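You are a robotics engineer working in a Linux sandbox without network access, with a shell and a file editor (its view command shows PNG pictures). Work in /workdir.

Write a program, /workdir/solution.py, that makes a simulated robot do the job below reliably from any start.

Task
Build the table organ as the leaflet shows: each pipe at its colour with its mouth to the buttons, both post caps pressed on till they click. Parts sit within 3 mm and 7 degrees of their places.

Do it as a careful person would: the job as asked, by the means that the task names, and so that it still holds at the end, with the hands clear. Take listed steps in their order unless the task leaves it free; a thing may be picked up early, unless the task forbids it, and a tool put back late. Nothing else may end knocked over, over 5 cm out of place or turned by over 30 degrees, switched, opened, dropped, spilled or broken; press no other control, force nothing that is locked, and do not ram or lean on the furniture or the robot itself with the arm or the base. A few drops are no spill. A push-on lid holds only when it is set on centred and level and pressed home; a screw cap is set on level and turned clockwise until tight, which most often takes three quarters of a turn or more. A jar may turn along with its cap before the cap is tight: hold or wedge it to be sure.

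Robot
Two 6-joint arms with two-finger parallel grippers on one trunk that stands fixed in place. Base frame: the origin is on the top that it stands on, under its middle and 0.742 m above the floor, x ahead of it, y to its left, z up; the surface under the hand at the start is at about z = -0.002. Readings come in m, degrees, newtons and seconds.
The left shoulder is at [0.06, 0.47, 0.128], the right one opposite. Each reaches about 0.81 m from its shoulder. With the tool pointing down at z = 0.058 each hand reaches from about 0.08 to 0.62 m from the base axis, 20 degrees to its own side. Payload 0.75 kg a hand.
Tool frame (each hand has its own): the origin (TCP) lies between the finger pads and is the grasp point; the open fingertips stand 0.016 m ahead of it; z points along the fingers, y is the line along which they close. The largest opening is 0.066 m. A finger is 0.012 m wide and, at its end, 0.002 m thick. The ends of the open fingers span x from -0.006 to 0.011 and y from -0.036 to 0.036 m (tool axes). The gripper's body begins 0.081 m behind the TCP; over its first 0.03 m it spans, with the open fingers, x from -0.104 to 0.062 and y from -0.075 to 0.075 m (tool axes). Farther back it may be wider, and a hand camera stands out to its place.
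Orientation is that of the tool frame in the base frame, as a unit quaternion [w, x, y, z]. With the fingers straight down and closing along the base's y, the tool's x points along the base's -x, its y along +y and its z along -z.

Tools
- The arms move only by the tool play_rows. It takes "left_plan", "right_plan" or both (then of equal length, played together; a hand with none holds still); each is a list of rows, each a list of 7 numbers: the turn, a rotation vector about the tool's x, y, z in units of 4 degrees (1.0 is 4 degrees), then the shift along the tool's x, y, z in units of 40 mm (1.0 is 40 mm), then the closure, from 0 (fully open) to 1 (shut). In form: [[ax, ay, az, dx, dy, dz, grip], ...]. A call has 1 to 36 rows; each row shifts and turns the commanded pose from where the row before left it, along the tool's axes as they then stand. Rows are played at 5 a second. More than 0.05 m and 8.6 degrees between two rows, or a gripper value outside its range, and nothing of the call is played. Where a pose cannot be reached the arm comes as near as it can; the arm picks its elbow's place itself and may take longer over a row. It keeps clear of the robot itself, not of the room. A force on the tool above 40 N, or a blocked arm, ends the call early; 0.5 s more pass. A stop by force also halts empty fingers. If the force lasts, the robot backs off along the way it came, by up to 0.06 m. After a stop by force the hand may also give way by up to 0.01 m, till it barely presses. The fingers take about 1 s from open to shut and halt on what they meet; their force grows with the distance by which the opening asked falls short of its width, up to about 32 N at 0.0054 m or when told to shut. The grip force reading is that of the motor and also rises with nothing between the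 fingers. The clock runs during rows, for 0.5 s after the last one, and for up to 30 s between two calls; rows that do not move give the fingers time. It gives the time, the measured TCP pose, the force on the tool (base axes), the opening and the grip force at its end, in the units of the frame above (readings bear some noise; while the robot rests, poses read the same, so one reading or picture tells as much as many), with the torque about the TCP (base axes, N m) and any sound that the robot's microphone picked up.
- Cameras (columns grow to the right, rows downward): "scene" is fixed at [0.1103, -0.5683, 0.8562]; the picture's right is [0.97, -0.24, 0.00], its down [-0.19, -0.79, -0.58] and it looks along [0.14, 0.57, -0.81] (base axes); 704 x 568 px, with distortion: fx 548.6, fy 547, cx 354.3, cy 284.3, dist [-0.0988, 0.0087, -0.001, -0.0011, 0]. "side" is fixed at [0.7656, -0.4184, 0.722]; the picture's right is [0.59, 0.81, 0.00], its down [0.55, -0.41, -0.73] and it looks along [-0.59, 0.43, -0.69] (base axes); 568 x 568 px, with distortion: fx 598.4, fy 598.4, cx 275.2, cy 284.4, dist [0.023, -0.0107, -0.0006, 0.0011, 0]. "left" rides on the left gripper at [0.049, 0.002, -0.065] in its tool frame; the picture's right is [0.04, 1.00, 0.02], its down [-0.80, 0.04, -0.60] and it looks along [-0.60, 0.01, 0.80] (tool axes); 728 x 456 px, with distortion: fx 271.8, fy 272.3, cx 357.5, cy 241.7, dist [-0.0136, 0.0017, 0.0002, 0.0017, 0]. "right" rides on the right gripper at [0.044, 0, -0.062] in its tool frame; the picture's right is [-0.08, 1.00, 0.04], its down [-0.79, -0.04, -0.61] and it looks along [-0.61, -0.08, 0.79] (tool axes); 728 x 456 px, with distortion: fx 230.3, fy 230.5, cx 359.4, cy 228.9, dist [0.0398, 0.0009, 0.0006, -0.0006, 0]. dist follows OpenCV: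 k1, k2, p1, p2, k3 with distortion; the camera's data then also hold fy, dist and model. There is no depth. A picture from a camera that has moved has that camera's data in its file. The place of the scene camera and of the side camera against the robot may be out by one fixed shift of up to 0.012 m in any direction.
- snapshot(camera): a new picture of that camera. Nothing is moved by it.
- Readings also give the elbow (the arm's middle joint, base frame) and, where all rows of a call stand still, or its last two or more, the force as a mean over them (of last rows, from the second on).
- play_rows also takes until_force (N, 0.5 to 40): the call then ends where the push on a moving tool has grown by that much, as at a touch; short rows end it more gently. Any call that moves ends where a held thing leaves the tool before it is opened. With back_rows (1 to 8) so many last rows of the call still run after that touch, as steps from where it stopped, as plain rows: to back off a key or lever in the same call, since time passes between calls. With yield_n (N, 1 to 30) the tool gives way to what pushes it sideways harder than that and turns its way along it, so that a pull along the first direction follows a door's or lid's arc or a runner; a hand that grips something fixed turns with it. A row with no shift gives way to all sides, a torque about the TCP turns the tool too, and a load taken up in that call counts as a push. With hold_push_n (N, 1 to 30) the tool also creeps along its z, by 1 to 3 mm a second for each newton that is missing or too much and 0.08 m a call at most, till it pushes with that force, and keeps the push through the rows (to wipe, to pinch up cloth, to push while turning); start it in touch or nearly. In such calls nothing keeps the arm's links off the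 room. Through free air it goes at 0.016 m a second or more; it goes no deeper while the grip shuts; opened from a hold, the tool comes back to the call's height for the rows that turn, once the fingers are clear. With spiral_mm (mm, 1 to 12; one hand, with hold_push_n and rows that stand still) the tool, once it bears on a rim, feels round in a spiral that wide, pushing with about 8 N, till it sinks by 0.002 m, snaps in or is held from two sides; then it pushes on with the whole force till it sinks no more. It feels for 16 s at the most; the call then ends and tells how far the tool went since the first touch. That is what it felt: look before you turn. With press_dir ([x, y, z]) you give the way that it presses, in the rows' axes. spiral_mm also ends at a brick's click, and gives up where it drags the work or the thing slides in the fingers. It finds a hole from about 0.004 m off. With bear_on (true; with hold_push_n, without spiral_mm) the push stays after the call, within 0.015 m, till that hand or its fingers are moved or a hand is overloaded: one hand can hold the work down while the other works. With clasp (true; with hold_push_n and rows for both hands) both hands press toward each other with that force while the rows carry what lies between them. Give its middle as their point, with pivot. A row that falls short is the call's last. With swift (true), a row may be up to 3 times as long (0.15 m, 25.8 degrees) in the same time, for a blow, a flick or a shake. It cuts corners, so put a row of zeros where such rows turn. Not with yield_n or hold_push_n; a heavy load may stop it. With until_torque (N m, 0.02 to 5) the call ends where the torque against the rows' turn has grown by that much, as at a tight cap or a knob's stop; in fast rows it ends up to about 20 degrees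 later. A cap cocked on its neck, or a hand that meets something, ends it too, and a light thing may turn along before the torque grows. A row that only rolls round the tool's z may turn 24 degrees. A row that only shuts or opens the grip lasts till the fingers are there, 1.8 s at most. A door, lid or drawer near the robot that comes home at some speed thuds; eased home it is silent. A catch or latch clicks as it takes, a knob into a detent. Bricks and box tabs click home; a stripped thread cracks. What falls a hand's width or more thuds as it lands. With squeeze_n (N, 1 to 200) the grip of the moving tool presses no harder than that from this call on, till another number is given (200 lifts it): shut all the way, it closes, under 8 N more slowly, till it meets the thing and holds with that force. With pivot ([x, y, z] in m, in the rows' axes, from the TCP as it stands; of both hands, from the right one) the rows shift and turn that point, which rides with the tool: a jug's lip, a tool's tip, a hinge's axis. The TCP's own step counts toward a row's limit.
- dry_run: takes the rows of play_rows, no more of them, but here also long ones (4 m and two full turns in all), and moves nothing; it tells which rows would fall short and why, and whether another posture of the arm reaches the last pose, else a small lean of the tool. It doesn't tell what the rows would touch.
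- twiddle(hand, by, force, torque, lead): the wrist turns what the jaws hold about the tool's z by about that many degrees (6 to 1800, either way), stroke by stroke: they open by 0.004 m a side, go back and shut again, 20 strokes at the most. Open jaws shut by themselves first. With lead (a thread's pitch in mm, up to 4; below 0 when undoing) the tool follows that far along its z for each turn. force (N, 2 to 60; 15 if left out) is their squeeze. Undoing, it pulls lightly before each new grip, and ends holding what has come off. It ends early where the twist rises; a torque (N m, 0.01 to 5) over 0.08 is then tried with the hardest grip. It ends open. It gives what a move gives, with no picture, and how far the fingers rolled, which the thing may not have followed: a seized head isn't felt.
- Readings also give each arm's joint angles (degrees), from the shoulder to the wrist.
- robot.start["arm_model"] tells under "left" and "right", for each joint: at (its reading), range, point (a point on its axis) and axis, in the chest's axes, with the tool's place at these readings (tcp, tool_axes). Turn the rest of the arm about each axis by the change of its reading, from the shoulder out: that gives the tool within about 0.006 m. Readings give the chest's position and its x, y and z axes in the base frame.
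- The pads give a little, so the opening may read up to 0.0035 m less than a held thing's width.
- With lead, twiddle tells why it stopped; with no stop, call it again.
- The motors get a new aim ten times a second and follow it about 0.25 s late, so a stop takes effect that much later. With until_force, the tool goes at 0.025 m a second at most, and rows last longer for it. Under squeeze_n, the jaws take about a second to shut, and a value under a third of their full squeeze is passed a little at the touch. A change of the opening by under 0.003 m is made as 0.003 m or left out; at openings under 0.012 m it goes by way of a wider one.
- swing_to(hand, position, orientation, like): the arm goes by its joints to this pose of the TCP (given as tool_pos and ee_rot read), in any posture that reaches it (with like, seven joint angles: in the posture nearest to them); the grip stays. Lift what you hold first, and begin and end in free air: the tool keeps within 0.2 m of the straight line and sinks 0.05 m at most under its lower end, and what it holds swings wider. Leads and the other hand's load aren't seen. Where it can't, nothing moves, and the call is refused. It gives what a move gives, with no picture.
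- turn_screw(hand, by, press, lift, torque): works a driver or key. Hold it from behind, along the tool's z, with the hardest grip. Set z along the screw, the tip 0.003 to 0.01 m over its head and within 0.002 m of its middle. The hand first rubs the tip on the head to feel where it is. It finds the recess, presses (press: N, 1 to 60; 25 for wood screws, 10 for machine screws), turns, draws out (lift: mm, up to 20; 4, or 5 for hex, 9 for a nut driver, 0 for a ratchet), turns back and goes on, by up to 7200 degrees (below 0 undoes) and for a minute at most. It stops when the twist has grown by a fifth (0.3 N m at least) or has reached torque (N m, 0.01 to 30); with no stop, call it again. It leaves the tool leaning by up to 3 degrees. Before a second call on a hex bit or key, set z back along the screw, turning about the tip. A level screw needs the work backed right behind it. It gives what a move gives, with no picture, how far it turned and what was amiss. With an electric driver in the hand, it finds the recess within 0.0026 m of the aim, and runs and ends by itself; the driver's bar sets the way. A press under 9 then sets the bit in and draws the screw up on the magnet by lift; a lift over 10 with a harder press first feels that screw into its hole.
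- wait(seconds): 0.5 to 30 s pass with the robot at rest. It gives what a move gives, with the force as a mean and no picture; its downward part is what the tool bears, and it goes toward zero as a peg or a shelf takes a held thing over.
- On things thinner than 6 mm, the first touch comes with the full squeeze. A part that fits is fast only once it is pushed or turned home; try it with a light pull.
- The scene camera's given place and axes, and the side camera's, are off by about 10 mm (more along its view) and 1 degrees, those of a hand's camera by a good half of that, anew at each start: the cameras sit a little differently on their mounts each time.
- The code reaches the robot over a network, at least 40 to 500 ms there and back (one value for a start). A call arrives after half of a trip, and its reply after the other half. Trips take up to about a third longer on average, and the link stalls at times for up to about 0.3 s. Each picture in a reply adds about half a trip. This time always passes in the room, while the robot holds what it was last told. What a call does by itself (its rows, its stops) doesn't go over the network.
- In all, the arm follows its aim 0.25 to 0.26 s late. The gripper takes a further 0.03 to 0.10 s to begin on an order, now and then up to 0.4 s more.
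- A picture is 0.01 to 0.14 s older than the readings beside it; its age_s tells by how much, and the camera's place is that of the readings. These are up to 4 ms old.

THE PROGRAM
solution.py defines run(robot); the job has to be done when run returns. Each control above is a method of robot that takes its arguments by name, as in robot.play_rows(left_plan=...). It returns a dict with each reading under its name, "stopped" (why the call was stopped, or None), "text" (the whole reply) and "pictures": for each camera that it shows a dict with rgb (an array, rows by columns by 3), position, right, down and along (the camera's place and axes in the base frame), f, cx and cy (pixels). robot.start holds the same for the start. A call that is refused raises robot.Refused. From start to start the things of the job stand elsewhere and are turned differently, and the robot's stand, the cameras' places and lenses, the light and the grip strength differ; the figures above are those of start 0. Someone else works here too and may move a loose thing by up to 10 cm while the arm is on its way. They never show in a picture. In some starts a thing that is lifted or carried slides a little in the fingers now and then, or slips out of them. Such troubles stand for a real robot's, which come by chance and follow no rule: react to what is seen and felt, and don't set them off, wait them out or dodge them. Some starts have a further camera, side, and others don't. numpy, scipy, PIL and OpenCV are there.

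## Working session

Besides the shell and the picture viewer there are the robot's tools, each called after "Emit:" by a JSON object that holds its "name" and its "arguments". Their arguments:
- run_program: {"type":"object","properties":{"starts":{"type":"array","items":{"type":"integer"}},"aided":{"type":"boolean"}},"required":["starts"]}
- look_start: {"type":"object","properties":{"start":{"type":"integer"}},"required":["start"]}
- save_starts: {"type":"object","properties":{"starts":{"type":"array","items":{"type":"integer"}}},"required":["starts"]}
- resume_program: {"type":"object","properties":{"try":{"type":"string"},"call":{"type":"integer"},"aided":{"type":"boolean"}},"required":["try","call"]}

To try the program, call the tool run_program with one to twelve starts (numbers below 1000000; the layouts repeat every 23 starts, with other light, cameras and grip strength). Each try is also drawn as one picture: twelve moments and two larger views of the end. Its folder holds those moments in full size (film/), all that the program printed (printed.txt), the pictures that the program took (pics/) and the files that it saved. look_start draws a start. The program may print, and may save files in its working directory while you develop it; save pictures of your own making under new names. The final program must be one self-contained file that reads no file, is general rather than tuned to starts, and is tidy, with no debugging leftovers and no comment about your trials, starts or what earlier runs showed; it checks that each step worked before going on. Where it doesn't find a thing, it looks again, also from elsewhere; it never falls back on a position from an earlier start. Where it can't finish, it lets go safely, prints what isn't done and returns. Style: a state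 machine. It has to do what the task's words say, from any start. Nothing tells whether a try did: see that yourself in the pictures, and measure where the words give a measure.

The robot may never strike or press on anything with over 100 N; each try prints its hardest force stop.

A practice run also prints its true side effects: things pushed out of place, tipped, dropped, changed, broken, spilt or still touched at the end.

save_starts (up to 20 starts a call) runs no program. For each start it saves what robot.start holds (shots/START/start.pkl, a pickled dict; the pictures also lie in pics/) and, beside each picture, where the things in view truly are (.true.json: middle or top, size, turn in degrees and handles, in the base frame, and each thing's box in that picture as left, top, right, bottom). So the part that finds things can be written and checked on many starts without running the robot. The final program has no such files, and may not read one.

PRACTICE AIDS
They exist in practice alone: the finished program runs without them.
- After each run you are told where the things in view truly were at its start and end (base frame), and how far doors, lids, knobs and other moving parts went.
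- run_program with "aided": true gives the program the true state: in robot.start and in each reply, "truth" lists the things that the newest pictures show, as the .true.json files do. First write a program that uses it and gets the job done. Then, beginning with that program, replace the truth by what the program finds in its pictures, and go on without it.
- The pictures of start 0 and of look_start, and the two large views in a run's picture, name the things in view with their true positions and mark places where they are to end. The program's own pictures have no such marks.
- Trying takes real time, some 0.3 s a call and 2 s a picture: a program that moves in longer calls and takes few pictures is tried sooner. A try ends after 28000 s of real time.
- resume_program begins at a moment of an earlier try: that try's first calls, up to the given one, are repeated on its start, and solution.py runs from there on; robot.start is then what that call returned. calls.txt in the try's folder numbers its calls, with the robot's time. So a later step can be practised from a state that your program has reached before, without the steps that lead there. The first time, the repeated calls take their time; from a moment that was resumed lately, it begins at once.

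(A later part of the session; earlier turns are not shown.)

```bash
cd /workdir; cat src/80_hands.py
```

```text
# ---------------------------------------------------------------- handling parts

class Hands(Crew):
    """The crew's ways of finding, measuring and taking parts."""

    # Where to look on the arm's side: a place in the chest's frame, azimuth, elevation and distance.
    STATIONS = [((-160, 0, -30), 90, 75, 260), ((34, 290, 50), 220, 45, 230), ((34, 290, 50), 140, 45, 230),
                ((-20, 340, -10), 120, 80, 290), ((-180, 310, -35), 90, 85, 270),
                ((-110, 190, -25), 180, 70, 220), ((-90, 440, -25), 200, 75, 240), ((40, 440, -30), 100, 65, 240),
                ((40, 200, 0), 270, 80, 270), ((-30, 70, 0), 170, 65, 230), ((-290, 170, -40), 30, 75, 260)]
    FRONT_STATIONS = [((-25, 50, 45), 205, 35, 190), ((-25, 50, 45), 150, 35, 190)]

    def scan(self, arm, station, swing=0):
        """Takes a picture from a station; the list is empty if it cannot be reached."""
        (x, y, z), azimuth, elevation, distance = station
        depth, rise = (25, (-45, 20, 90)) if z > 0 else (70, (2,))
        points = [self.scene.at(x + dx, arm.sign * y + dy, z + dz)
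                  for dx in (-depth, 0, depth) for dy in (-110, -55, 0, 55, 110) for dz in rise]
        azimuth = turn_of(self.scene.chest)[2] + arm.sign * (azimuth + swing) * DEG
        choices = [(abs(change) / 15 + back / 50, heading(azimuth, (elevation + change) * DEG), distance + back)
                   for change in (0, -12, 12, -24) for back in (0, 50)]
        return self.look(arm, points, choices, without=self.scene.parts)

    def free_arm(self, point):
        """The nearer one of the arms that carry nothing."""
        return min((arm for arm in self.arms if not arm.load), key=lambda arm: norm(arm.shoulder - point))

    def peer(self, part, points, distance):
        """Takes a picture of these points from some way above."""
        choices = [(self.rng.uniform(0, 1.5) + back / 40, heading(azimuth * DEG, elevation * DEG), distance + back)
                   for azimuth in range(0, 360, 45) for elevation in (45, 62, 80) for back in (0, 50, 110)]
        return self.look(self.free_arm(np.mean(points, 0)), points, choices, without=[part], avoid=part.solids)

    def spot(self, part, views, upright, ruled_out=()):
        """Tries to make out a part in these views."""
        part.place = detect(self.scene, part, views, upright, ruled_out, self.rng)
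        if part.place is not None and part.kind == "pipe":
            part.votes[:] = 0
            screens = Obstacles(self.scene.solids([part]))
            for view in nearest_views(views, carry(part.pose, part.shape.skin), screens, 6):
                self.sight(part, view, pose(carry(part.pose, part.badge)), leeway(3, 2))
            part.heed_votes()
        return part.place is not None

    def tour(self, part, near):
        """Pictures from more and more places, the nearest to a point first."""
        ground = np.r_[near[:2], self.scene.ground(near) + 15]
        for _ in range(2):
            yield self.peer(part, ground + skin(box((-60, 60), (-60, 60), (0, 1)), 40), 230)
        stations = sorted(itertools.product(self.arms, self.STATIONS), key=lambda entry: norm(
            (self.scene.at(*np.multiply(entry[1][0], (1, entry[0].sign, 1))) - near)[:2]))
        for swing, (arm, station) in itertools.product((0, 100), stations):
            yield self.scan(arm, station, swing)

    def search(self, part, near):
        """Looks about until the part is found and a close look bears that out."""
        views, ruled_out = [], []
        for fresh in self.tour(part, near):
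            views += fresh
            for upright in (True, False)[part.kind == "cap":] if fresh and len(views) > 1 else ():
                if self.spot(part, views[-12:], upright, ruled_out[-4:]):
                    if self.still_there(part):
                        return
                    ruled_out.append(carry(part.pose, part.badge))
                    part.place = None
        raise Setback(f"the {part.name} was not found")

    def still_there(self, part):
        points = carry(part.pose, part.shape.skin)
        return any(self.confirm(part, view) for _ in range(2) for view in self.peer(part, points, 130 if part.round else 190))

    def sight(self, part, view, pivot, spreads, motion=np.eye(4)):
        screens = Obstacles(self.scene.solids([part]))
        fit = sight(part.shape, motion @ part.pose, pivot, spreads, view, screens, self.rng)
        if part.kind == "pipe" and fit.support > 0.45:
            note_mouth(self.scene, part, fit.pose, view, screens)
        return fit

    def confirm(self, part, view):
        """Takes a loose part's pose anew from a close view; tells whether it is still there."""
        screens, badge = Obstacles(self.scene.solids([part])), carry(part.pose, part.badge)
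        guesses = [part.pose] * 4 + (resting_poses(self.scene, part, badge, False) if part.kind == "cap" else [])
        frame, support = best_fit(part, guesses, [view], screens, self.rng)
        if support < 0.55 and not convincing(part, frame, support, [view], screens):
            return False
        part.pose = frame if not part.round else aligned(part.pose, frame)
        return True

    def seek_mouth(self, part, enough):
        """Looks at a pipe's faces until one leads the others by so many votes; tells whether one does."""
        for face in np.argsort(-part.votes):
            if np.diff(np.sort(part.votes))[-1] > enough:
                break
            points, facing = mouth_points(self.scene, part.pose, face)
            ways = [heading(azimuth * DEG, elevation * DEG) for azimuth in range(0, 360, 20) for elevation in (15, 35, 55)]
            choices = [(3 * (1 - way @ facing) + distance / 80, way, distance)
                       for way in ways if way @ facing > 0.4 for distance in (130, 170, 220)]
            points = over_rim(self.scene, points + 2 * facing)
            for view in self.look(self.free_arm(points[0]), points, choices):
                self.sight(part, view, pose(part.middle), leeway(3, 2))
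        return np.diff(np.sort(part.votes))[-1] > enough

    def holds(self, arm, part):
        return arm.grip == 1 and -5 < arm.opening - part.shape.width < 4

    def measure(self, part, view, landmark=None):
        """Takes a part's place from a view, if need be against a landmark in the same picture."""
        pivot, motion = part.holder @ pose(part.hinge), np.eye(4)
        depth = np.r_[0.006 * carry(inverse(pivot), view.eye), 0, 0, 0]
        covariance = np.outer(depth, depth) + np.diag(leeway(0.08, 0.1) ** 2)
        if landmark:
            ground = self.sight(landmark, view, pivot, leeway(2.5, 0.5))
            if ground.support < 0.4:
                return False
            motion, covariance = ground.motion, covariance + ground.covariance
        fit = self.sight(part, view, pivot, part.play, motion)
        if fit.support < 0.55 and view.arm is part.carrier:
            back = motion @ part.holder @ part.first_place @ inverse(part.pose)
            wider = self.sight(part, view, pivot, part.play * (2.5, 1, 2.5, 1.5, 3, 1.5), back)
            if wider.support > max(fit.support + 0.1, 0.5):
                fit, part.pose = wider, inverse(motion) @ wider.pose
                part.loosen()
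        if fit.support < 0.4 or fit.count < 15:
            return False
        part.take_clue(view.arm, inverse(motion) @ fit.pose, covariance + fit.covariance)
        return True

    def view_in_hand(self, part, landmark=None):
        """Measures anew how a part lies in the fingers, since it may have slid."""
        if not self.holds(part.carrier, part):
            raise Setback(f"the {part.name} has left the fingers")
        part.loosen()
        return self.measure(part, self.snap(part.carrier), landmark)

    def gauge(self, part, seat):
        """Measures a carried part against its seat with both cameras."""
        seen = self.view_in_hand(part, seat.landmark)
        if not self.measure(part, self.snap(self.scene.other(part.carrier)), seat.landmark) and not seen:
            raise Setback(f"the {part.name} could not be made out at its seat")

    def watch(self, arm, seat, part, avoid=()):
        """Brings a camera to where it sees the part enter, across the way in which it is least known."""
        around = skin(column(part.shape.width / 2, (2, 14)), 20)
        offsets = self.scene.scale * POST_Y * np.array([Y, -Y]) if part.kind == "rack" else [0]
        points = carry(seat.frame, np.vstack([around + seat.lead + seat.entry * Z + offset for offset in offsets]))
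        doubt, front = unit(part.doubt(seat.lead)), -seat.frame[:3, 0] * (part.kind == "pipe")
        choices = [(4 * (heading(azimuth) @ doubt) ** 2 - heading(azimuth) @ front + elevation / 40 + distance / 50
                    + self.rng.uniform(0, seat.steps / 10), heading(azimuth, elevation * DEG), distance)
                   for azimuth in np.arange(0, 360, 20) * DEG for elevation in (15, 28, 42, 56)
                   for distance in (120, 150, 190, 240)]
        return self.look(arm, points, choices, [*avoid, *part.solids], [part])

    def verify(self, seat, part, views):
        """Tells whether a part that is let go sits in its seat; looks closer where these views deny it."""
        for arm in (None, *self.arms):
            part.loosen()
            seen = [self.measure(part, view, seat.landmark) for view in (self.watch(arm, seat, part) if arm else views)]
            if any(seen) and seat.takes(part):
                part.pose = seat.frame
                return True
        return False

    def approach(self, grasp, part):
        """Brings the open fingers up to a part and takes a picture there."""
        arm = grasp.arm
        arm.set_fingers(part.opening)
        self.go(arm, arm.posture(grasp.way_in(part.pose)[0]))
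        return self.snap(arm)

    def take(self, grasp, part):
        """Goes the last of the way, in two stretches of which the second makes up for the first, and grips."""
        arm = grasp.arm
        for tool in grasp.way_in(part.pose)[1:]:
            arm.line(tool, 8)
        arm.set_fingers(0)
        if not self.holds(arm, part):
            raise Setback(f"the fingers missed the {part.name}")
        part.pass_to(arm)
        part.place, part.slack = pose(-carry(part.place, carry(grasp.tool, PAD)) * Y) @ part.place, SLACKS[0]

    def withdraw(self, arm, part):
        """Opens the fingers and draws them back from a part."""
        standoff = Grasp(arm, part, inverse(part.pose) @ arm.tool).standoff
        arm.set_fingers(part.opening)
        arm.line(arm.tool @ pose(-standoff * Z))
```

```bash
cd /workdir; cat src/20_arm.py
```

```text
# ---------------------------------------------------------------- the arms

UPPER_ARM = np.array([59.55, 0.0, 300.0])
FOREARM, HAND = 300.0, 199.8
WIDEST = 66.0
PAD = np.array([2.0, 0.0, 12.0])
GRIP_PLAY = leeway((3, 2, 3), (2, 5, 2))
JOINT_LOW = np.array([-165, -90, 22, -166, 14, -168]) * DEG
JOINT_HIGH = np.array([165, 66, 160, 166, 121, 168]) * DEG
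USUAL_SAG = np.array([0, 0.115, 0.115, 0.45, 0.4, 0]) * DEG
USUAL_FRICTION = np.array([0.32, 0.24, 0.22, 0.1, 0.1, 0.25]) * DEG
LOAD_FRICTION = np.array([0, 0.055, 0.055, 0, 0, 0]) * DEG
HAND_SOLIDS = np.array([box((-37, 31), (-76, 76), (-112, -78)), box((-113, -62), (-27, 27), (-138, -88)),
                        box((-62, -36), (-14, 14), (-132, -108)), column(38, (-228, -112))])
UPPER_ARM_SOLID = taper(0, (-45, 45), (-45, 45), 330, (-35, 95), (-45, 45))
FOREARM_SOLID = column(38, (-20, 300))
HAND_SKIN = np.vstack([skin(solid, 24) for solid in HAND_SOLIDS])
FOREARM_SKIN = skin(FOREARM_SOLID, 45)


def spin_z(angle):
    c, s = np.cos(angle), np.sin(angle)
    return np.array([[c, -s, 0], [s, c, 0], [0, 0, 1]])


def spin_y(angle):
    c, s = np.cos(angle), np.sin(angle)
    return np.array([[c, 0, s], [0, 1, 0], [-s, 0, c]])


def finger_solids(opening, levels=(16, -40, -50, -80)):
    """Both fingers in the tool frame, cut into slices at these levels of z."""
    table = np.array([(-80, -22, 24, 6, 29), (-50, -28, 33, 5, 29), (-40, -23, 26, 4.5, 26.5), (16, -4.5, 8.5, 0, 2)])

    def section(z, side):
        x0, x1, inner, outer = (np.interp(z, table[:, 0], table[:, n]) for n in range(1, 5))
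        return z, (x0, x1), (side * (opening / 2 + inner), side * (opening / 2 + outer))

    return np.array([taper(*section(a, side), *section(b, side))
                     for side in (-1, 1) for a, b in zip(levels, levels[1:])])


@lru_cache(None)
def finger_skin(opening):
    slices = finger_solids(opening, (16, 6, -6, -22, -40, -50, -80))
    points = np.vstack([skin(solid, 9 - 0.2 * solid[:, 2].mean()) for solid in slices])
    return np.unique(points.round(3), axis=0)


class Arm:
    """One arm: its kinematics with the calibrated joint offsets, and its soft, sticking drive."""

    def __init__(self, link, side):
        self.link, self.side = link, side
        self.sign = 1 if side == "left" else -1
        self.shoulder = np.array([60.0, self.sign * 470.0, 128.0])
        self.senses = np.array([-self.sign, 1, 1, -self.sign, 1, -self.sign])
        self.offsets, self.mount_error = np.zeros(6), np.zeros(6)
        self.sag, self.friction = USUAL_SAG.copy(), USUAL_FRICTION.copy()
        self.lags, self.residual, self.drag = [], np.zeros(6), np.zeros(6)
        self.command, self.in_step = self.read_tool, False
        self.grip, self.load, self.palette = 0.0, None, {"dark": [(35, 32, 28)]}
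        picture = link.picture(side)
        self.mount = inverse(self.read_tool) @ camera_pose(picture)
        edges = np.array([(15, 15), np.array(picture["rgb"].shape[1::-1]) - 15])
        self.field = (edges - (picture["cx"], picture["cy"])) / picture["f"]
        x, y, z = self.mount[:3, 3]
        self.camera_solid = box((24, x + 17), (y - 11, y + 11), (-92, z + 4))
        self.camera_skin = skin(self.camera_solid, 16)

    @property
    def read_joints(self):
        return np.delete(self.link.state[self.side + "_joint angles"], 2) * self.senses * DEG

    @property
    def read_tool(self):
        w, *vector = self.link.state[self.side + "_ee_rot"]
        vector = np.array(vector)
        told = turn(2 * np.arctan2(norm(vector), w) * unit(vector))
        axes = between(told, self.forward(self.read_joints), 0.4)[:3, :3]
        return pose(1000 * np.array(self.link.state[self.side + "_tool_pos"]), axes)

    @property
    def opening(self):
        return 1000 * self.link.state[self.side + "_opening"]

    @property
    def tool(self):
        return self.correction(self.read_joints) @ self.read_tool

    @property
    def joints(self):
        coarse = self.read_joints + self.offsets
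        fine = self.solve(self.tool)
        return fine if fine is not None and np.abs(fine - coarse).max() < DEG else coarse

    @property
    def mount_fix(self):
        return twist(self.mount_error)

    def correction(self, read_joints):
        return self.forward(read_joints + self.offsets) @ inverse(self.forward(read_joints))

    def frames(self, q):
        """The frames of upper arm, forearm and tool."""
        upper = spin_z(q[0]) @ spin_y(q[1])
        elbow = self.shoulder + upper @ UPPER_ARM
        fore = upper @ spin_y(q[2]) @ spin_z(q[3])
        hand = fore @ spin_y(q[4]) @ spin_z(q[5])
        tip = elbow + FOREARM * fore[:, 2] + HAND * hand[:, 2]
        return pose(self.shoulder, upper), pose(elbow, fore), pose(tip, hand)

    def forward(self, q):
        return self.frames(q)[2]

    def solve(self, tool):
        """Joint angles for a tool pose, elbow up and wrist not flipped; None if too far."""
        wrist = tool[:3, 3] - HAND * tool[:3, 2] - self.shoulder
        upper, crook = norm(UPPER_ARM), np.arctan2(UPPER_ARM[0], UPPER_ARM[2])
        cosine = (wrist @ wrist - upper ** 2 - FOREARM ** 2) / (2 * upper * FOREARM)
        if abs(cosine) > 1:
            return None
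        waist, bend = np.arctan2(wrist[1], wrist[0]), np.arccos(cosine)
        lean = np.arctan2(norm(wrist[:2]), wrist[2]) - np.arctan2(FOREARM * np.sin(bend), upper + FOREARM * cosine)
        m = (spin_z(waist) @ spin_y(lean + bend)).T @ tool[:3, :3]
        return np.array([waist, lean - crook, bend + crook, np.arctan2(m[1, 2], m[0, 2]),
                         np.arctan2(norm(m[:2, 2]), m[2, 2]), np.arctan2(m[2, 1], -m[2, 0])])

    def reach(self, tool, reserve=0.0):
        q = self.solve(tool)
        inside = q is not None and np.all(q > JOINT_LOW + reserve) and np.all(q < JOINT_HIGH - reserve)
        return q if inside else None

    def posture(self, tool):
        q = self.reach(tool, -4 * DEG)
        if q is None:
            raise NoWay(f"the {self.side} arm cannot reach there")
        return q

    def hand_solids(self, opening):
        return np.concatenate([finger_solids(opening), HAND_SOLIDS, [self.camera_solid]])

    def solids(self, q=None, opening=None):
        upper, fore, tool = self.frames(self.joints if q is None else q)
        return [*carry(tool, self.hand_solids(opening or self.opening)),
                carry(fore, FOREARM_SOLID), carry(upper, UPPER_ARM_SOLID)]

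    def hand_gap(self, tool, opening, obstacles):
        """The room around the hand; its body is to keep farther off than its fingertips."""
        points = np.vstack([finger_skin(round(opening)), HAND_SKIN, self.camera_skin])
        return (obstacles.gaps(carry(tool, points)) - np.clip(-0.13 * points[:, 2], 0, 10)).min()

    def gap(self, q, opening, obstacles, cargo=None):
        """The room around hand, forearm and cargo (points in the tool frame)."""
        _, fore, tool = self.frames(q)
        room = min(self.hand_gap(tool, opening, obstacles), obstacles.gaps(carry(fore, FOREARM_SKIN)).min() - 10)
        if q[4] > 85 * DEG:
            front = HAND_SKIN[HAND_SKIN[:, 2] > -140]
            if norm(carry(inverse(fore) @ tool, front)[:, :2]).min() < 25:
                return -5.0
        return room if cargo is None else min(room, obstacles.gaps(carry(tool, cargo)).min())

    def share_seen(self, q, points, obstacles):
        """The share of these points that the hand's camera would see in a posture."""
        tool = self.forward(q)
        camera = tool @ self.mount @ self.mount_fix
        local = carry(inverse(camera), points)
        flat = local[:, :2] / np.maximum(local[:, 2:], 1)
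        fingers = Obstacles(carry(tool, finger_solids(WIDEST)))
        hidden = obstacles.hide(camera[:3, 3], points, -0.5) | fingers.hide(camera[:3, 3], points, 2)
        return np.mean(np.all((flat > self.field[0]) & (flat < self.field[1]), 1) & ~hidden)

    def weight_torques(self, q, push=0.0):
        """The joints' torques from the arm's weight and from a downward force at the fingertips."""
        upper, fore, tool = self.frames(q)
        elbow, wrist = fore[:3, 3], tool[:3, 3] - HAND * tool[:3, 2]
        places = np.array([self.shoulder + 0.68 * (elbow - self.shoulder), (elbow + wrist) / 2,
                           carry(tool, (-9, 0, -110)), carry(tool, PAD)])
        weights = np.array([7.8, 10.9, 10.9, push])
        pitch_axis = fore[:3, 1]
        joints = ((self.shoulder, Z, 0), (self.shoulder, upper[:3, 1], 0), (elbow, upper[:3, 1], 1),
                  (wrist, fore[:3, 2], 2), (wrist, pitch_axis, 2), (wrist, tool[:3, 2], 2))
        levers = [(weights[n:] @ (places[n:] - point), axis) for point, axis, n in joints]
        return np.array([lever[0] * axis[1] - lever[1] * axis[0] for lever, axis in levers]) / 1000

    def lag(self, torques):
        """How far the joints rest from their command under these torques, dragged as they are."""
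        return self.sag * torques - (self.friction + LOAD_FRICTION * np.abs(torques)) * self.drag

    def aim(self, q, push=0.0):
        """The command under which the joints rest at q and bear down as if with a further weight."""
        return self.forward(q - self.offsets - self.lag(self.weight_torques(q, -push)) - self.residual)

    def learn(self, fresh):
        """Takes the present lag behind the command into the model of sag and friction."""
        q, asked = self.joints, self.solve(self.command)
        if asked is None or np.abs(q - self.offsets - asked).max() > 5 * DEG:
            self.lose_step()
            raise Setback(f"the {self.side} arm did not follow")
        lag, torques = q - self.offsets - asked, self.weight_torques(q)
        if fresh:
            self.lags.append((torques, -self.drag, lag + LOAD_FRICTION * np.abs(torques) * self.drag))
            for n, (loads, drags, lags) in enumerate(np.array(self.lags).T):
                terms = np.vstack([np.c_[loads, drags], np.diag([2.0, 1.5])])
                sums = np.r_[lags, 2.0 * USUAL_SAG[n], 1.5 * USUAL_FRICTION[n]]
                self.sag[n], self.friction[n] = np.linalg.lstsq(terms, sums, rcond=None)[0]
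        self.residual = np.clip(lag - self.lag(torques), -DEG, DEG)

    def anchor(self):
        """Gives the command outright, since rows only add to a command that is not told back."""
        command = self.command if self.in_step else self.aim(self.joints)
        vector = turn_of(command)
        half = norm(vector) / 2
        self.link.call("swing_to", hand=self.side, position=(command[:3, 3] / 1000).tolist(),
                       orientation=np.r_[np.cos(half), np.sin(half) * unit(vector)].tolist(),
                       like=list(self.link.state[self.side + "_joint angles"]))
        self.command, self.in_step = command, True

    def lose_step(self):
        self.in_step, self.drag, self.residual = False, np.zeros(6), np.zeros(6)

    def play(self, commands):
        if not self.in_step:
            self.anchor()
        rows = []
        for command in commands:
            first, whole = self.command, inverse(self.command) @ command
            count = int(max(norm(whole[:3, 3]) / 49, norm(turn_of(whole)) / (8.5 * DEG))) + 1
            for n in range(count):
                following = between(first, command, (n + 1) / count)
                step, self.command = inverse(self.command) @ following, following
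                rows.append(np.r_[turn_of(step) / (4 * DEG), step[:3, 3] / 40, self.grip].round(6).tolist())
            self.command = command
        for n in range(0, len(rows), 36):
            stopped = self.link.call("play_rows", **{self.side + "_plan": rows[n:n + 36]})
            if stopped:
                self.lose_step()
                raise Setback(f"the {self.side} arm was stopped: {stopped}")

    def follow(self, path):
        """Plays a path of joint angles, a row each, with sag and friction made up for."""
        if not self.in_step:
            self.anchor()
        commands = []
        for before, q in zip(path, path[1:]):
            self.drag = np.clip(self.drag + (q - before) / (0.05 * DEG), -1, 1)
            commands.append(self.aim(q))
        self.play(commands)

    def travel(self, corners):
        """Goes through free air along straight lines in joint space."""
        path = np.vstack([np.linspace(a, b, int(np.abs(b - a).max() / (3 * DEG)) + 2)
                          for a, b in zip(corners, corners[1:])])
        tools = [self.forward(q) for q in path]
        steps = [inverse(a) @ b for a, b in zip(tools, tools[1:])]
        efforts = [max(norm(step[:3, 3]) / 42, norm(turn_of(step)) / (7.8 * DEG), np.abs(change).max() / (10 * DEG))
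                   for step, change in zip(steps, np.diff(path, axis=0))]
        clock = np.r_[0, np.cumsum(efforts)]
        times = clock[-1] * eased(clock[-1])
        self.residual = np.zeros(6)
        self.follow(np.array([np.interp(times, clock, joint) for joint in path.T]).T)
        self.anchor()
        self.learn(fresh=True)

    def line(self, goal, pace=10.0, free=True):
        """Goes straight to a tool pose at a pace in mm a row; free tells that it ends out of touch."""
        start = self.tool
        step = inverse(start) @ goal
        rows = max(norm(step[:3, 3]) / pace, norm(turn_of(step)) / (4 * DEG))
        path = [self.solve(between(start, goal, share)) for share in eased(rows)]
        if any(q is None for q in path) or np.abs(np.diff(path, axis=0)).max() > 40 * DEG:
            raise NoWay(f"the {self.side} arm cannot go straight there")
        self.follow(path)
        if free:
            self.learn(fresh=norm(step[:3, 3]) > 15)

    def feel(self):
        """Lets the held part sink as far as it goes, feeling round for the way in where it bears on a rim."""
        self.link.call("play_rows", **{self.side + "_plan": [[0] * 6 + [self.grip]] * 3},
                       hold_push_n=2, spiral_mm=4, press_dir=(-self.tool[2, :3]).tolist())
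        self.lose_step()
        self.anchor()

    def press(self, most):
        """Presses straight down, ever harder up to a force, till a click is heard; tells whether it was."""
        q, clicks, push = self.joints, self.link.clicks, 15.0
        while self.link.clicks == clicks and self.link.state[self.side + "_force"][2] < most and push < 4 * most:
            push += 7
            self.play([self.aim(q, push - short) for short in (4, 0, 0)])
        self.play([self.aim(q, push * share) for share in (0.8, 0.6, 0.4, 0.2, 0.05, 0.05)])
        return self.link.clicks > clicks

    def set_fingers(self, opening):
        grip = float(np.clip(1 - opening / WIDEST, 0, 1))
        if grip != self.grip:
            if not self.in_step:
                self.anchor()
            self.grip = grip
            self.play([self.command] * 2)


def eased(rows):
    """Shares of a way, one for each row, that takes so many rows at full pace and ends gently."""
    paces = [0.7, 0.3] if rows < 0.7 else [0.5] + [1.0] * int(rows - 0.35) + [0.55, 0.22, 0.08]
    return np.r_[0, np.cumsum(paces)] / np.sum(paces)


def camera_pose(picture):
    u, _, v = np.linalg.svd(np.array([picture["right"], picture["down"], picture["along"]], float).T)
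    return pose(1000 * np.array(picture["position"]), u @ v)


class Link:
    """The connection to the robot; it keeps the newest readings."""

    def __init__(self, robot):
        self.robot, self.state, self.clicks = robot, robot.start, 0

    def call(self, control, **arguments):
        """Runs a control and returns why it was stopped or refused, else None."""
        try:
            self.state = getattr(self.robot, control)(**arguments)
        except self.robot.Refused as refusal:
            return str(refusal)
        self.clicks += any(sound in str(self.state.get("heard")) for sound in ("click", "snap"))
        return self.state["stopped"]

    def picture(self, camera):
        return self.robot.snapshot(camera=camera)["pictures"][camera]
```

```bash
cd /workdir; cat src/30_kit.py
```

```text
# ---------------------------------------------------------------- the kit
# Sizes are nominal and are multiplied by the scale that is measured on the chest. The chest
# frame lies on its top in the middle of the pipe row, with the buttons toward -x.

SLOTS = (3.5 - np.arange(8)) * 29.0
BUTTON_ROW, STRIP_ROW, POST_Y = -70.0, -38.0, 137.0
POST_SHOULDER, PIN_TOP, RACK_THICKNESS, MAT_LEVEL = 55.0, 74.7, 9.0, -44.0
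RACK_TOP = POST_SHOULDER + RACK_THICKNESS
POCKETS = [(34, side * y) for side in (-1, 1) for y in (210, 265, 320, 375)]
FOOT, MOUTH, BAND, TOE_DEPTH, STEM_DEPTH = 24.5, 44.2, 12.0, 12.0, 15.2
SLACKS = (20, 12, 6)
STRIP = skin(box((STRIP_ROW - 11, STRIP_ROW + 11), (-122, 122), (0, 1)), 25)
CHEST_HOLES = np.array([(x, y, 0) for x in (0, BUTTON_ROW) for y in SLOTS])
PIPES = {"red": (189.0, (190, 45, 45)), "orange": (170.0, (225, 120, 50)), "yellow": (156.0, (230, 195, 60)),
         "green": (147.5, (75, 150, 75)), "teal": (134.0, (55, 160, 160)), "blue": (123.0, (60, 95, 185)),
         "purple": (112.0, (125, 75, 165)), "white": (106.5, (230, 230, 225))}


def lathe(profile, sides=32):
    """The rings of corners of a turned piece, from its (radius, height) pairs."""
    angles = np.arange(sides) * 2 * np.pi / sides
    return np.array([[(r * np.cos(a), r * np.sin(a), z) for a in angles] for r, z in profile])


def block(half_x, half_y, bottom, top):
    rings = lathe([(0, bottom), (2 ** 0.5, bottom), (2 ** 0.5, top), (0, top)], 4)
    return rings @ spin_z(np.pi / 4) * (half_x, half_y, 1)


def edge(a, b, facing, other_facing):
    """Samples (point, direction, normals of the two faces) of a straight edge."""
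    count = int(max(norm(b - a) ** 0.7, 1))
    return [(a + (b - a) * (n + 1) / (count + 1), unit(b - a), facing, other_facing) for n in range(count)]


def edges_of(rings):
    ahead, samples = np.roll(rings, -1, 1), []
    facings = unit(np.cross(ahead[1:] - rings[:-1], rings[1:] - ahead[:-1]))
    for m, n in np.ndindex(facings.shape[:2]):
        for end, other in ((rings[m + 1, n], facings[m, n - 1]), (ahead[m, n], facings[max(m - 1, 0), n])):
            if facings[m, n] @ other < 0.9999:
                samples += edge(rings[m, n], end, facings[m, n], other)
    return samples


def mark(corners, facing):
    """Samples of a line drawn on a face."""
    corners = np.array(corners, float)
    return [sample for a, b in zip(corners, corners[1:]) for sample in edge(a, b, facing, facing)]


def square_mark(middle, half_u, half_v, facing):
    signs = ((-1, -1), (1, -1), (1, 1), (-1, 1), (-1, -1))
    return mark([np.array(middle) + a * half_u + b * half_v for a, b in signs], facing)


def round_mark(middle, radius, facing=Z):
    ring = lathe([(radius * 1.02, 0)], 16)[0] + middle
    return mark([*ring, ring[0]], facing)


class Shape:
    """How a thing looks (pieces, of which the first is convex, and marks) and which room it takes."""

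    def __init__(self, scale, pieces, marks, solids, width):
        samples = np.array(marks + [sample for piece in pieces for sample in edges_of(piece)])
        self.points, self.ways, self.facings = scale * samples[:, 0], samples[:, 1], samples[:, 2:]
        bend = self.facings.prod(1).sum(1)
        self.sharp = (bend < 0.3) | (bend > 0.99999)
        self.faces = np.unique(ConvexHull(np.vstack(pieces[0])).equations.round(5), axis=0) * (1, 1, 1, scale)
        self.corners = scale * np.vstack([np.vstack(piece) for piece in pieces])
        self.solids = scale * np.array(solids)
        self.skin = np.vstack([skin(solid, 12) for solid in self.solids])
        self.width = scale * width
        self.length = self.solids[..., 2].max()
        self.middle = Z * self.length / 2

    def edges(self, frame, eye):
        """Points on the edges that show from the eye, and the edges' directions there."""
        eye = carry(inverse(frame), eye)
        fronts = (np.einsum("nfx,nx->nf", self.facings, unit(eye - self.points)) > 0.12 * self.sharp[:, None]).sum(1)
        shown = np.flatnonzero((fronts == 1) | (fronts == 2) & self.sharp)
        start, end = (self.faces[:, :3] @ points.T + self.faces[:, 3:] + 0.3
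                      for points in (eye[None], self.points[shown]))
        shown = shown[~pierced(start, end)]
        return carry(frame, self.points[shown]), self.ways[shown] @ frame[:3, :3].T


def chest_shape(scale):
    body, marks = block(85.5, 152.3, MAT_LEVEL, 0) - 8.4 * X, []
    for y in SLOTS:
        marks += round_mark((0, y, 0), 4.5) + round_mark((BUTTON_ROW, y, 0), 3.25)
    for y in (*(SLOTS - 12.85), *(SLOTS + 12.85), -120, 120):
        marks += mark([(STRIP_ROW - 7, y, 0), (STRIP_ROW + 7, y, 0)], Z)
    post = lathe([(8.7, 0), (8.7, 4), (5.9, 11), (7.15, 48), (8.1, POST_SHOULDER), (3.8, POST_SHOULDER),
                  (3.8, PIN_TOP - 1), (2.8, PIN_TOP), (0, PIN_TOP)])
    return Shape(scale, [body, post + POST_Y * Y, post - POST_Y * Y], marks, FIXTURES[2:3], 171)


def rack_shape(scale):
    plate, marks = block(22, 150, 0, RACK_THICKNESS), []
    for y in SLOTS:
        marks += square_mark((0, y, RACK_THICKNESS), 10.4 * X, 10.4 * Y, Z)
    for y in (-POST_Y, POST_Y):
        marks += round_mark((0, y, RACK_THICKNESS), 4.25)
    return Shape(scale, [plate], marks, [box((-22, 22), (-150, 150), (0, RACK_THICKNESS))], 44)


def pipe_shape(scale, length):
    marks = square_mark(length * Z, 6.8 * X, 6.8 * Y, Z)
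    marks += square_mark((-10, 0, MOUTH), 6.7 * Y, 2.3 * Z, -X)
    marks += square_mark((-10, 0, MOUTH - 6.2), 8 * Y, 2.85 * Z, -X)
    for facing in (X, Y, -X, -Y):
        middle, along = 10 * facing + (length - BAND) * Z, 10 * np.cross(Z, facing)
        marks += mark([middle - along, middle + along], facing)
    foot = lathe([(0, 0), (2.5, 0), (3.85, 1.5), (3.85, 12.2), (6.3, FOOT)])
    solids = [column(10, (FOOT, length)), column(4.5, (0, FOOT))]
    return Shape(scale, [block(10, 10, FOOT, length), foot], marks, solids, 20)


def cap_shape(scale):
    dome = lathe([(0, 0), (8.6, 0), (8.6, 14.5), (7.0, 19), (4.0, 22.3), (0, 22.3)])
    return Shape(scale, [dome], round_mark((0, 0, 0), 4, -Z), [column(8, (0, 22.3))], 17.2)


def button_shape(scale):
    head = lathe([(0, 24), (9, 24), (9, 36), (7.5, 37.7), (0, 38)])
    stem = lathe([(0, 0), (2, 0), (2.9, 1), (2.9, 24)])
    return Shape(scale, [head, stem], [], [column(8.5, (24, 38)), column(2.9, (0, 24))], 18)


class Part:
    """A part of the kit. Its place is given in its carrier's tool frame, or else in the base frame.

    Its badge is the middle of the piece that has its colour.
    """

    def __init__(self, kind, colour, shape, badge):
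        self.kind, self.colour, self.shape, self.badge = kind, colour, shape, badge * Z
        self.name, self.round = f"{colour} {kind}", kind in ("cap", "button")
        self.place = self.first_place = self.carrier = self.seat = self.hinge = None
        self.votes, self.clues, self.slack = np.zeros(4), {}, SLACKS[0]

    @property
    def holder(self):
        return self.carrier.tool if self.carrier else np.eye(4)

    @property
    def pose(self):
        return self.holder @ self.place

    @pose.setter
    def pose(self, frame):
        self.place = inverse(self.holder) @ frame

    @property
    def middle(self):
        return carry(self.pose, self.shape.middle)

    @property
    def solids(self):
        return [] if self.place is None else list(carry(self.pose, self.shape.solids))

    @property
    def opening(self):
        """How far the fingers open to take it or to let it go."""
        return min(self.shape.width + self.slack, WIDEST)

    @property
    def play(self):
        return GRIP_PLAY if self.carrier else leeway(2.5, 3)

    def pass_to(self, carrier):
        frame = self.pose
        if self.carrier:
            self.carrier.load = None
        if carrier:
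            carrier.load = self
        self.carrier = carrier
        self.pose = frame
        self.first_place = self.place
        self.loosen()

    def loosen(self):
        """Forgets how well the place was known, as is due after every touch."""
        self.hinge = PAD if self.carrier else self.middle
        self.clues = {"before": (self.place, np.diag(self.play ** -2))}

    def take_clue(self, source, frame, covariance):
        """Sets the place to the best of what each source has last told of it."""
        seen, hinge = inverse(self.holder) @ frame, pose(self.hinge)
        self.clues[source] = (aligned(self.place, seen) if self.round else seen), np.linalg.inv(covariance)
        pull = sum(firmness @ twist_of(inverse(hinge) @ place @ inverse(self.place) @ hinge)
                   for place, firmness in self.clues.values())
        self.place = hinge @ twist(self.covariance @ pull) @ inverse(hinge) @ self.place

    @property
    def covariance(self):
        return np.linalg.inv(sum(firmness for _, firmness in self.clues.values()))

    def doubt(self, point):
        """The level way along which a point of the part is least known, as long as its spread."""
        lever = carry(self.place, point) - self.hinge
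        motion = self.holder[:2, :3] @ np.c_[np.eye(3), np.cross(np.eye(3), lever).T]
        variances, ways = np.linalg.eigh(motion @ self.covariance @ motion.T)
        return np.r_[np.sqrt(variances[1]) * ways[:, 1], 0]

    def heed_votes(self):
        """Turns the frame so that the face most likely to bear the mouth is toward -x; tells if it had to."""
        face = self.votes.argmax()
        spin = turn(face * np.pi / 2 * Z)
        self.place, self.votes = self.place @ spin, np.roll(self.votes, -face)
        if self.carrier:
            self.first_place = self.first_place @ spin
        self.clues = {source: (place @ spin, firmness) for source, (place, firmness) in self.clues.items()}
        return face > 0

    def turns(self):
        """The turns about its axis under which it stays the same."""
        count = {"pipe": 1, "rack": 2}.get(self.kind, 12)
        return [turn(2 * np.pi * n / count * Z) for n in range(count)]


class Seat:
    """Where a part belongs. Its leading point engages at the entry height; it is free at the clear height."""

    def __init__(self, scene, kind, name, place, entry, lead=0.0):
        self.kind, self.name, self.part, self.steps = kind, name, None, 0
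        self.frame = scene.chest @ pose(scene.scale * np.array(place))
        self.entry, self.lead = scene.scale * entry, scene.scale * lead * Z
        self.clear = self.entry + self.lead[2] + 24
        self.landmark = scene.parts[0] if kind in ("cap", "pipe") else scene.wind_chest

    def height(self, part):
        return (part.pose - self.frame)[2, 3]

    def takes(self, part, too_high=2.5):
        """Whether a part is where it belongs."""
        error = inverse(self.frame) @ (aligned(self.frame, part.pose) if part.round else part.pose)
        angle = min(norm(turn_of(error @ symmetry)) for symmetry in part.turns())
        ends = part.shape.corners if self.kind == "rack" else self.lead
        rise = np.max((carry(error, ends) - ends)[..., 2])
        return rise < too_high and norm((carry(error, self.lead) - self.lead)[:2]) < 3 and angle < 7 * DEG


def kit_seats(scene, colours):
    """The seats in the leaflet's order."""
    seats = [Seat(scene, "rack", "rack", (0, 0, POST_SHOULDER), PIN_TOP - POST_SHOULDER)]
    seats += [Seat(scene, "cap", f"{side} cap", (0, y, RACK_TOP), PIN_TOP - RACK_TOP)
              for side, y in (("left", POST_Y), ("right", -POST_Y))]
    seats += [Seat(scene, "pipe", f"{colours[n]} pipe", (0, SLOTS[n], -TOE_DEPTH), RACK_TOP + TOE_DEPTH - FOOT, FOOT)
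              for n in (3, 2, 1, 0, 4, 5, 6, 7)]
    return seats + [Seat(scene, "button", f"button {n + 1}", (BUTTON_ROW, SLOTS[n], -STEM_DEPTH), STEM_DEPTH)
                    for n in (3, 2, 1, 0, 4, 5, 6, 7)]


def kit_parts(scale):
    cap, button = cap_shape(scale), button_shape(scale)
    parts = [Part("rack", "dark", rack_shape(scale), 0)]
    parts += [Part("pipe", colour, pipe_shape(scale, length), scale * (length - 5))
              for colour, (length, _) in PIPES.items()]
    parts += [Part("cap", "brass", cap, scale * 10) for _ in range(2)]
    return parts + [Part("button", "white", button, scale * 31) for _ in SLOTS]


def kit_fixtures():
    """What stands fixed about the chest, in its frame; table, mat and chest come first."""
    floor = MAT_LEVEL
    solids = [box((-900, 900), (-1200, 1200), (-400, floor - 8)), box((-216, 103), (-419, 419), (-90, floor)),
              box((-94, 77), (-152.4, 152.4), (-90, 0))]
    solids += [box((14, 54), (side * 188, side * 400), (-90, floor + 40)) for side in (-1, 1)]
    solids += [box((-92, -60), (side * 188, side * 400), (-90, floor + 14)) for side in (-1, 1)]
    solids += [box((34, 82), (-110, 110), (0, 36)), taper(-60, (112, 400), (-320, 320), 400, (280, 400), (-320, 320))]
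    for side in (-1, 1):
        solids += [column(4.5, (0, POST_SHOULDER)) + side * POST_Y * Y, column(3, (0, PIN_TOP)) + side * POST_Y * Y,
                   box((-198, -134), (side * 54, side * 62), (-90, floor + 8))]
    return np.array(solids)


FIXTURES = kit_fixtures()


def robot_fixtures():
    solids = [column(55, (-20, 110)), column(25, (0, 1200))]
    for side in (-1, 1):
        solids += [box((-150, 165), (side * 365, side * 575), (-20, 12)), column(75, (0, 175)) + (60, side * 470, 0)]
    return solids


class Scene:
    """All that is known of the work place."""

    def __init__(self, arms):
        self.arms, self.parts, self.wind_chest = arms, [], None
        self.chest, self.scale, self.surveyed = None, 1.0, False

    def furnish(self):
        """Sets up the kit at the measured scale."""
        self.parts, self.wind_chest = kit_parts(self.scale), Part("chest", "brown", chest_shape(self.scale), 0)
        self.wind_chest.place = self.chest

    def at(self, *place):
        return carry(self.chest, self.scale * np.array(place))

    def other(self, arm):
        return self.arms[arm is self.arms[0]]

    def fixtures(self):
        if self.chest is None:
            return [column(2000, (-100, 130)), *robot_fixtures()]
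        return [*carry(self.chest, self.scale * FIXTURES), *robot_fixtures()]

    def solids(self, without=()):
        return self.fixtures() + [solid for part in self.parts if part not in without for solid in part.solids]

    def keep_out(self):
        """Room in which things may stand that have not been seen."""
        if self.chest is None:
            return []
        zones = [box((-260, 600), (side * 570, side * 900), (-90, 130)) for side in (-1, 1)]
        if not self.surveyed:
            zones += [box((10, 60), (side * 165, side * 400), (-90, 148)) for side in (-1, 1)]
        return list(carry(self.chest, self.scale * np.array(zones)))

    def obstacles(self, arm):
        """What an arm has to keep clear of."""
        return Obstacles(self.solids([arm.load]) + self.keep_out() + self.other(arm).solids())

    def lift(self, part):
        """How far a part has to be raised to come free."""
        points, others = carry(part.pose, part.shape.skin), Obstacles(self.solids([part]))
        return next((rise for rise in (0, 35, 60, 80) if others.gaps(points + rise * Z).min() > 10), 95)

    def badges_like(self, part):
        gold = {"yellow", "brass"}
        return [carry(other.pose, other.badge) for other in self.parts if other is not part and other.place is not None
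                and (other.colour == part.colour or {other.colour, part.colour} == gold)]

    def ground(self, points):
        """The height of the table, the mat or the chest under these points."""
        flat = carry(inverse(self.chest), points)[..., None, :2] / self.scale
        low, high = FIXTURES[:3].min(1), FIXTURES[:3].max(1)
        under = np.all((low[:, :2] < flat) & (flat < high[:, :2]), -1)
        return self.chest[2, 3] + self.scale * np.where(under, high[:, 2], high[0, 2]).max(-1)
```

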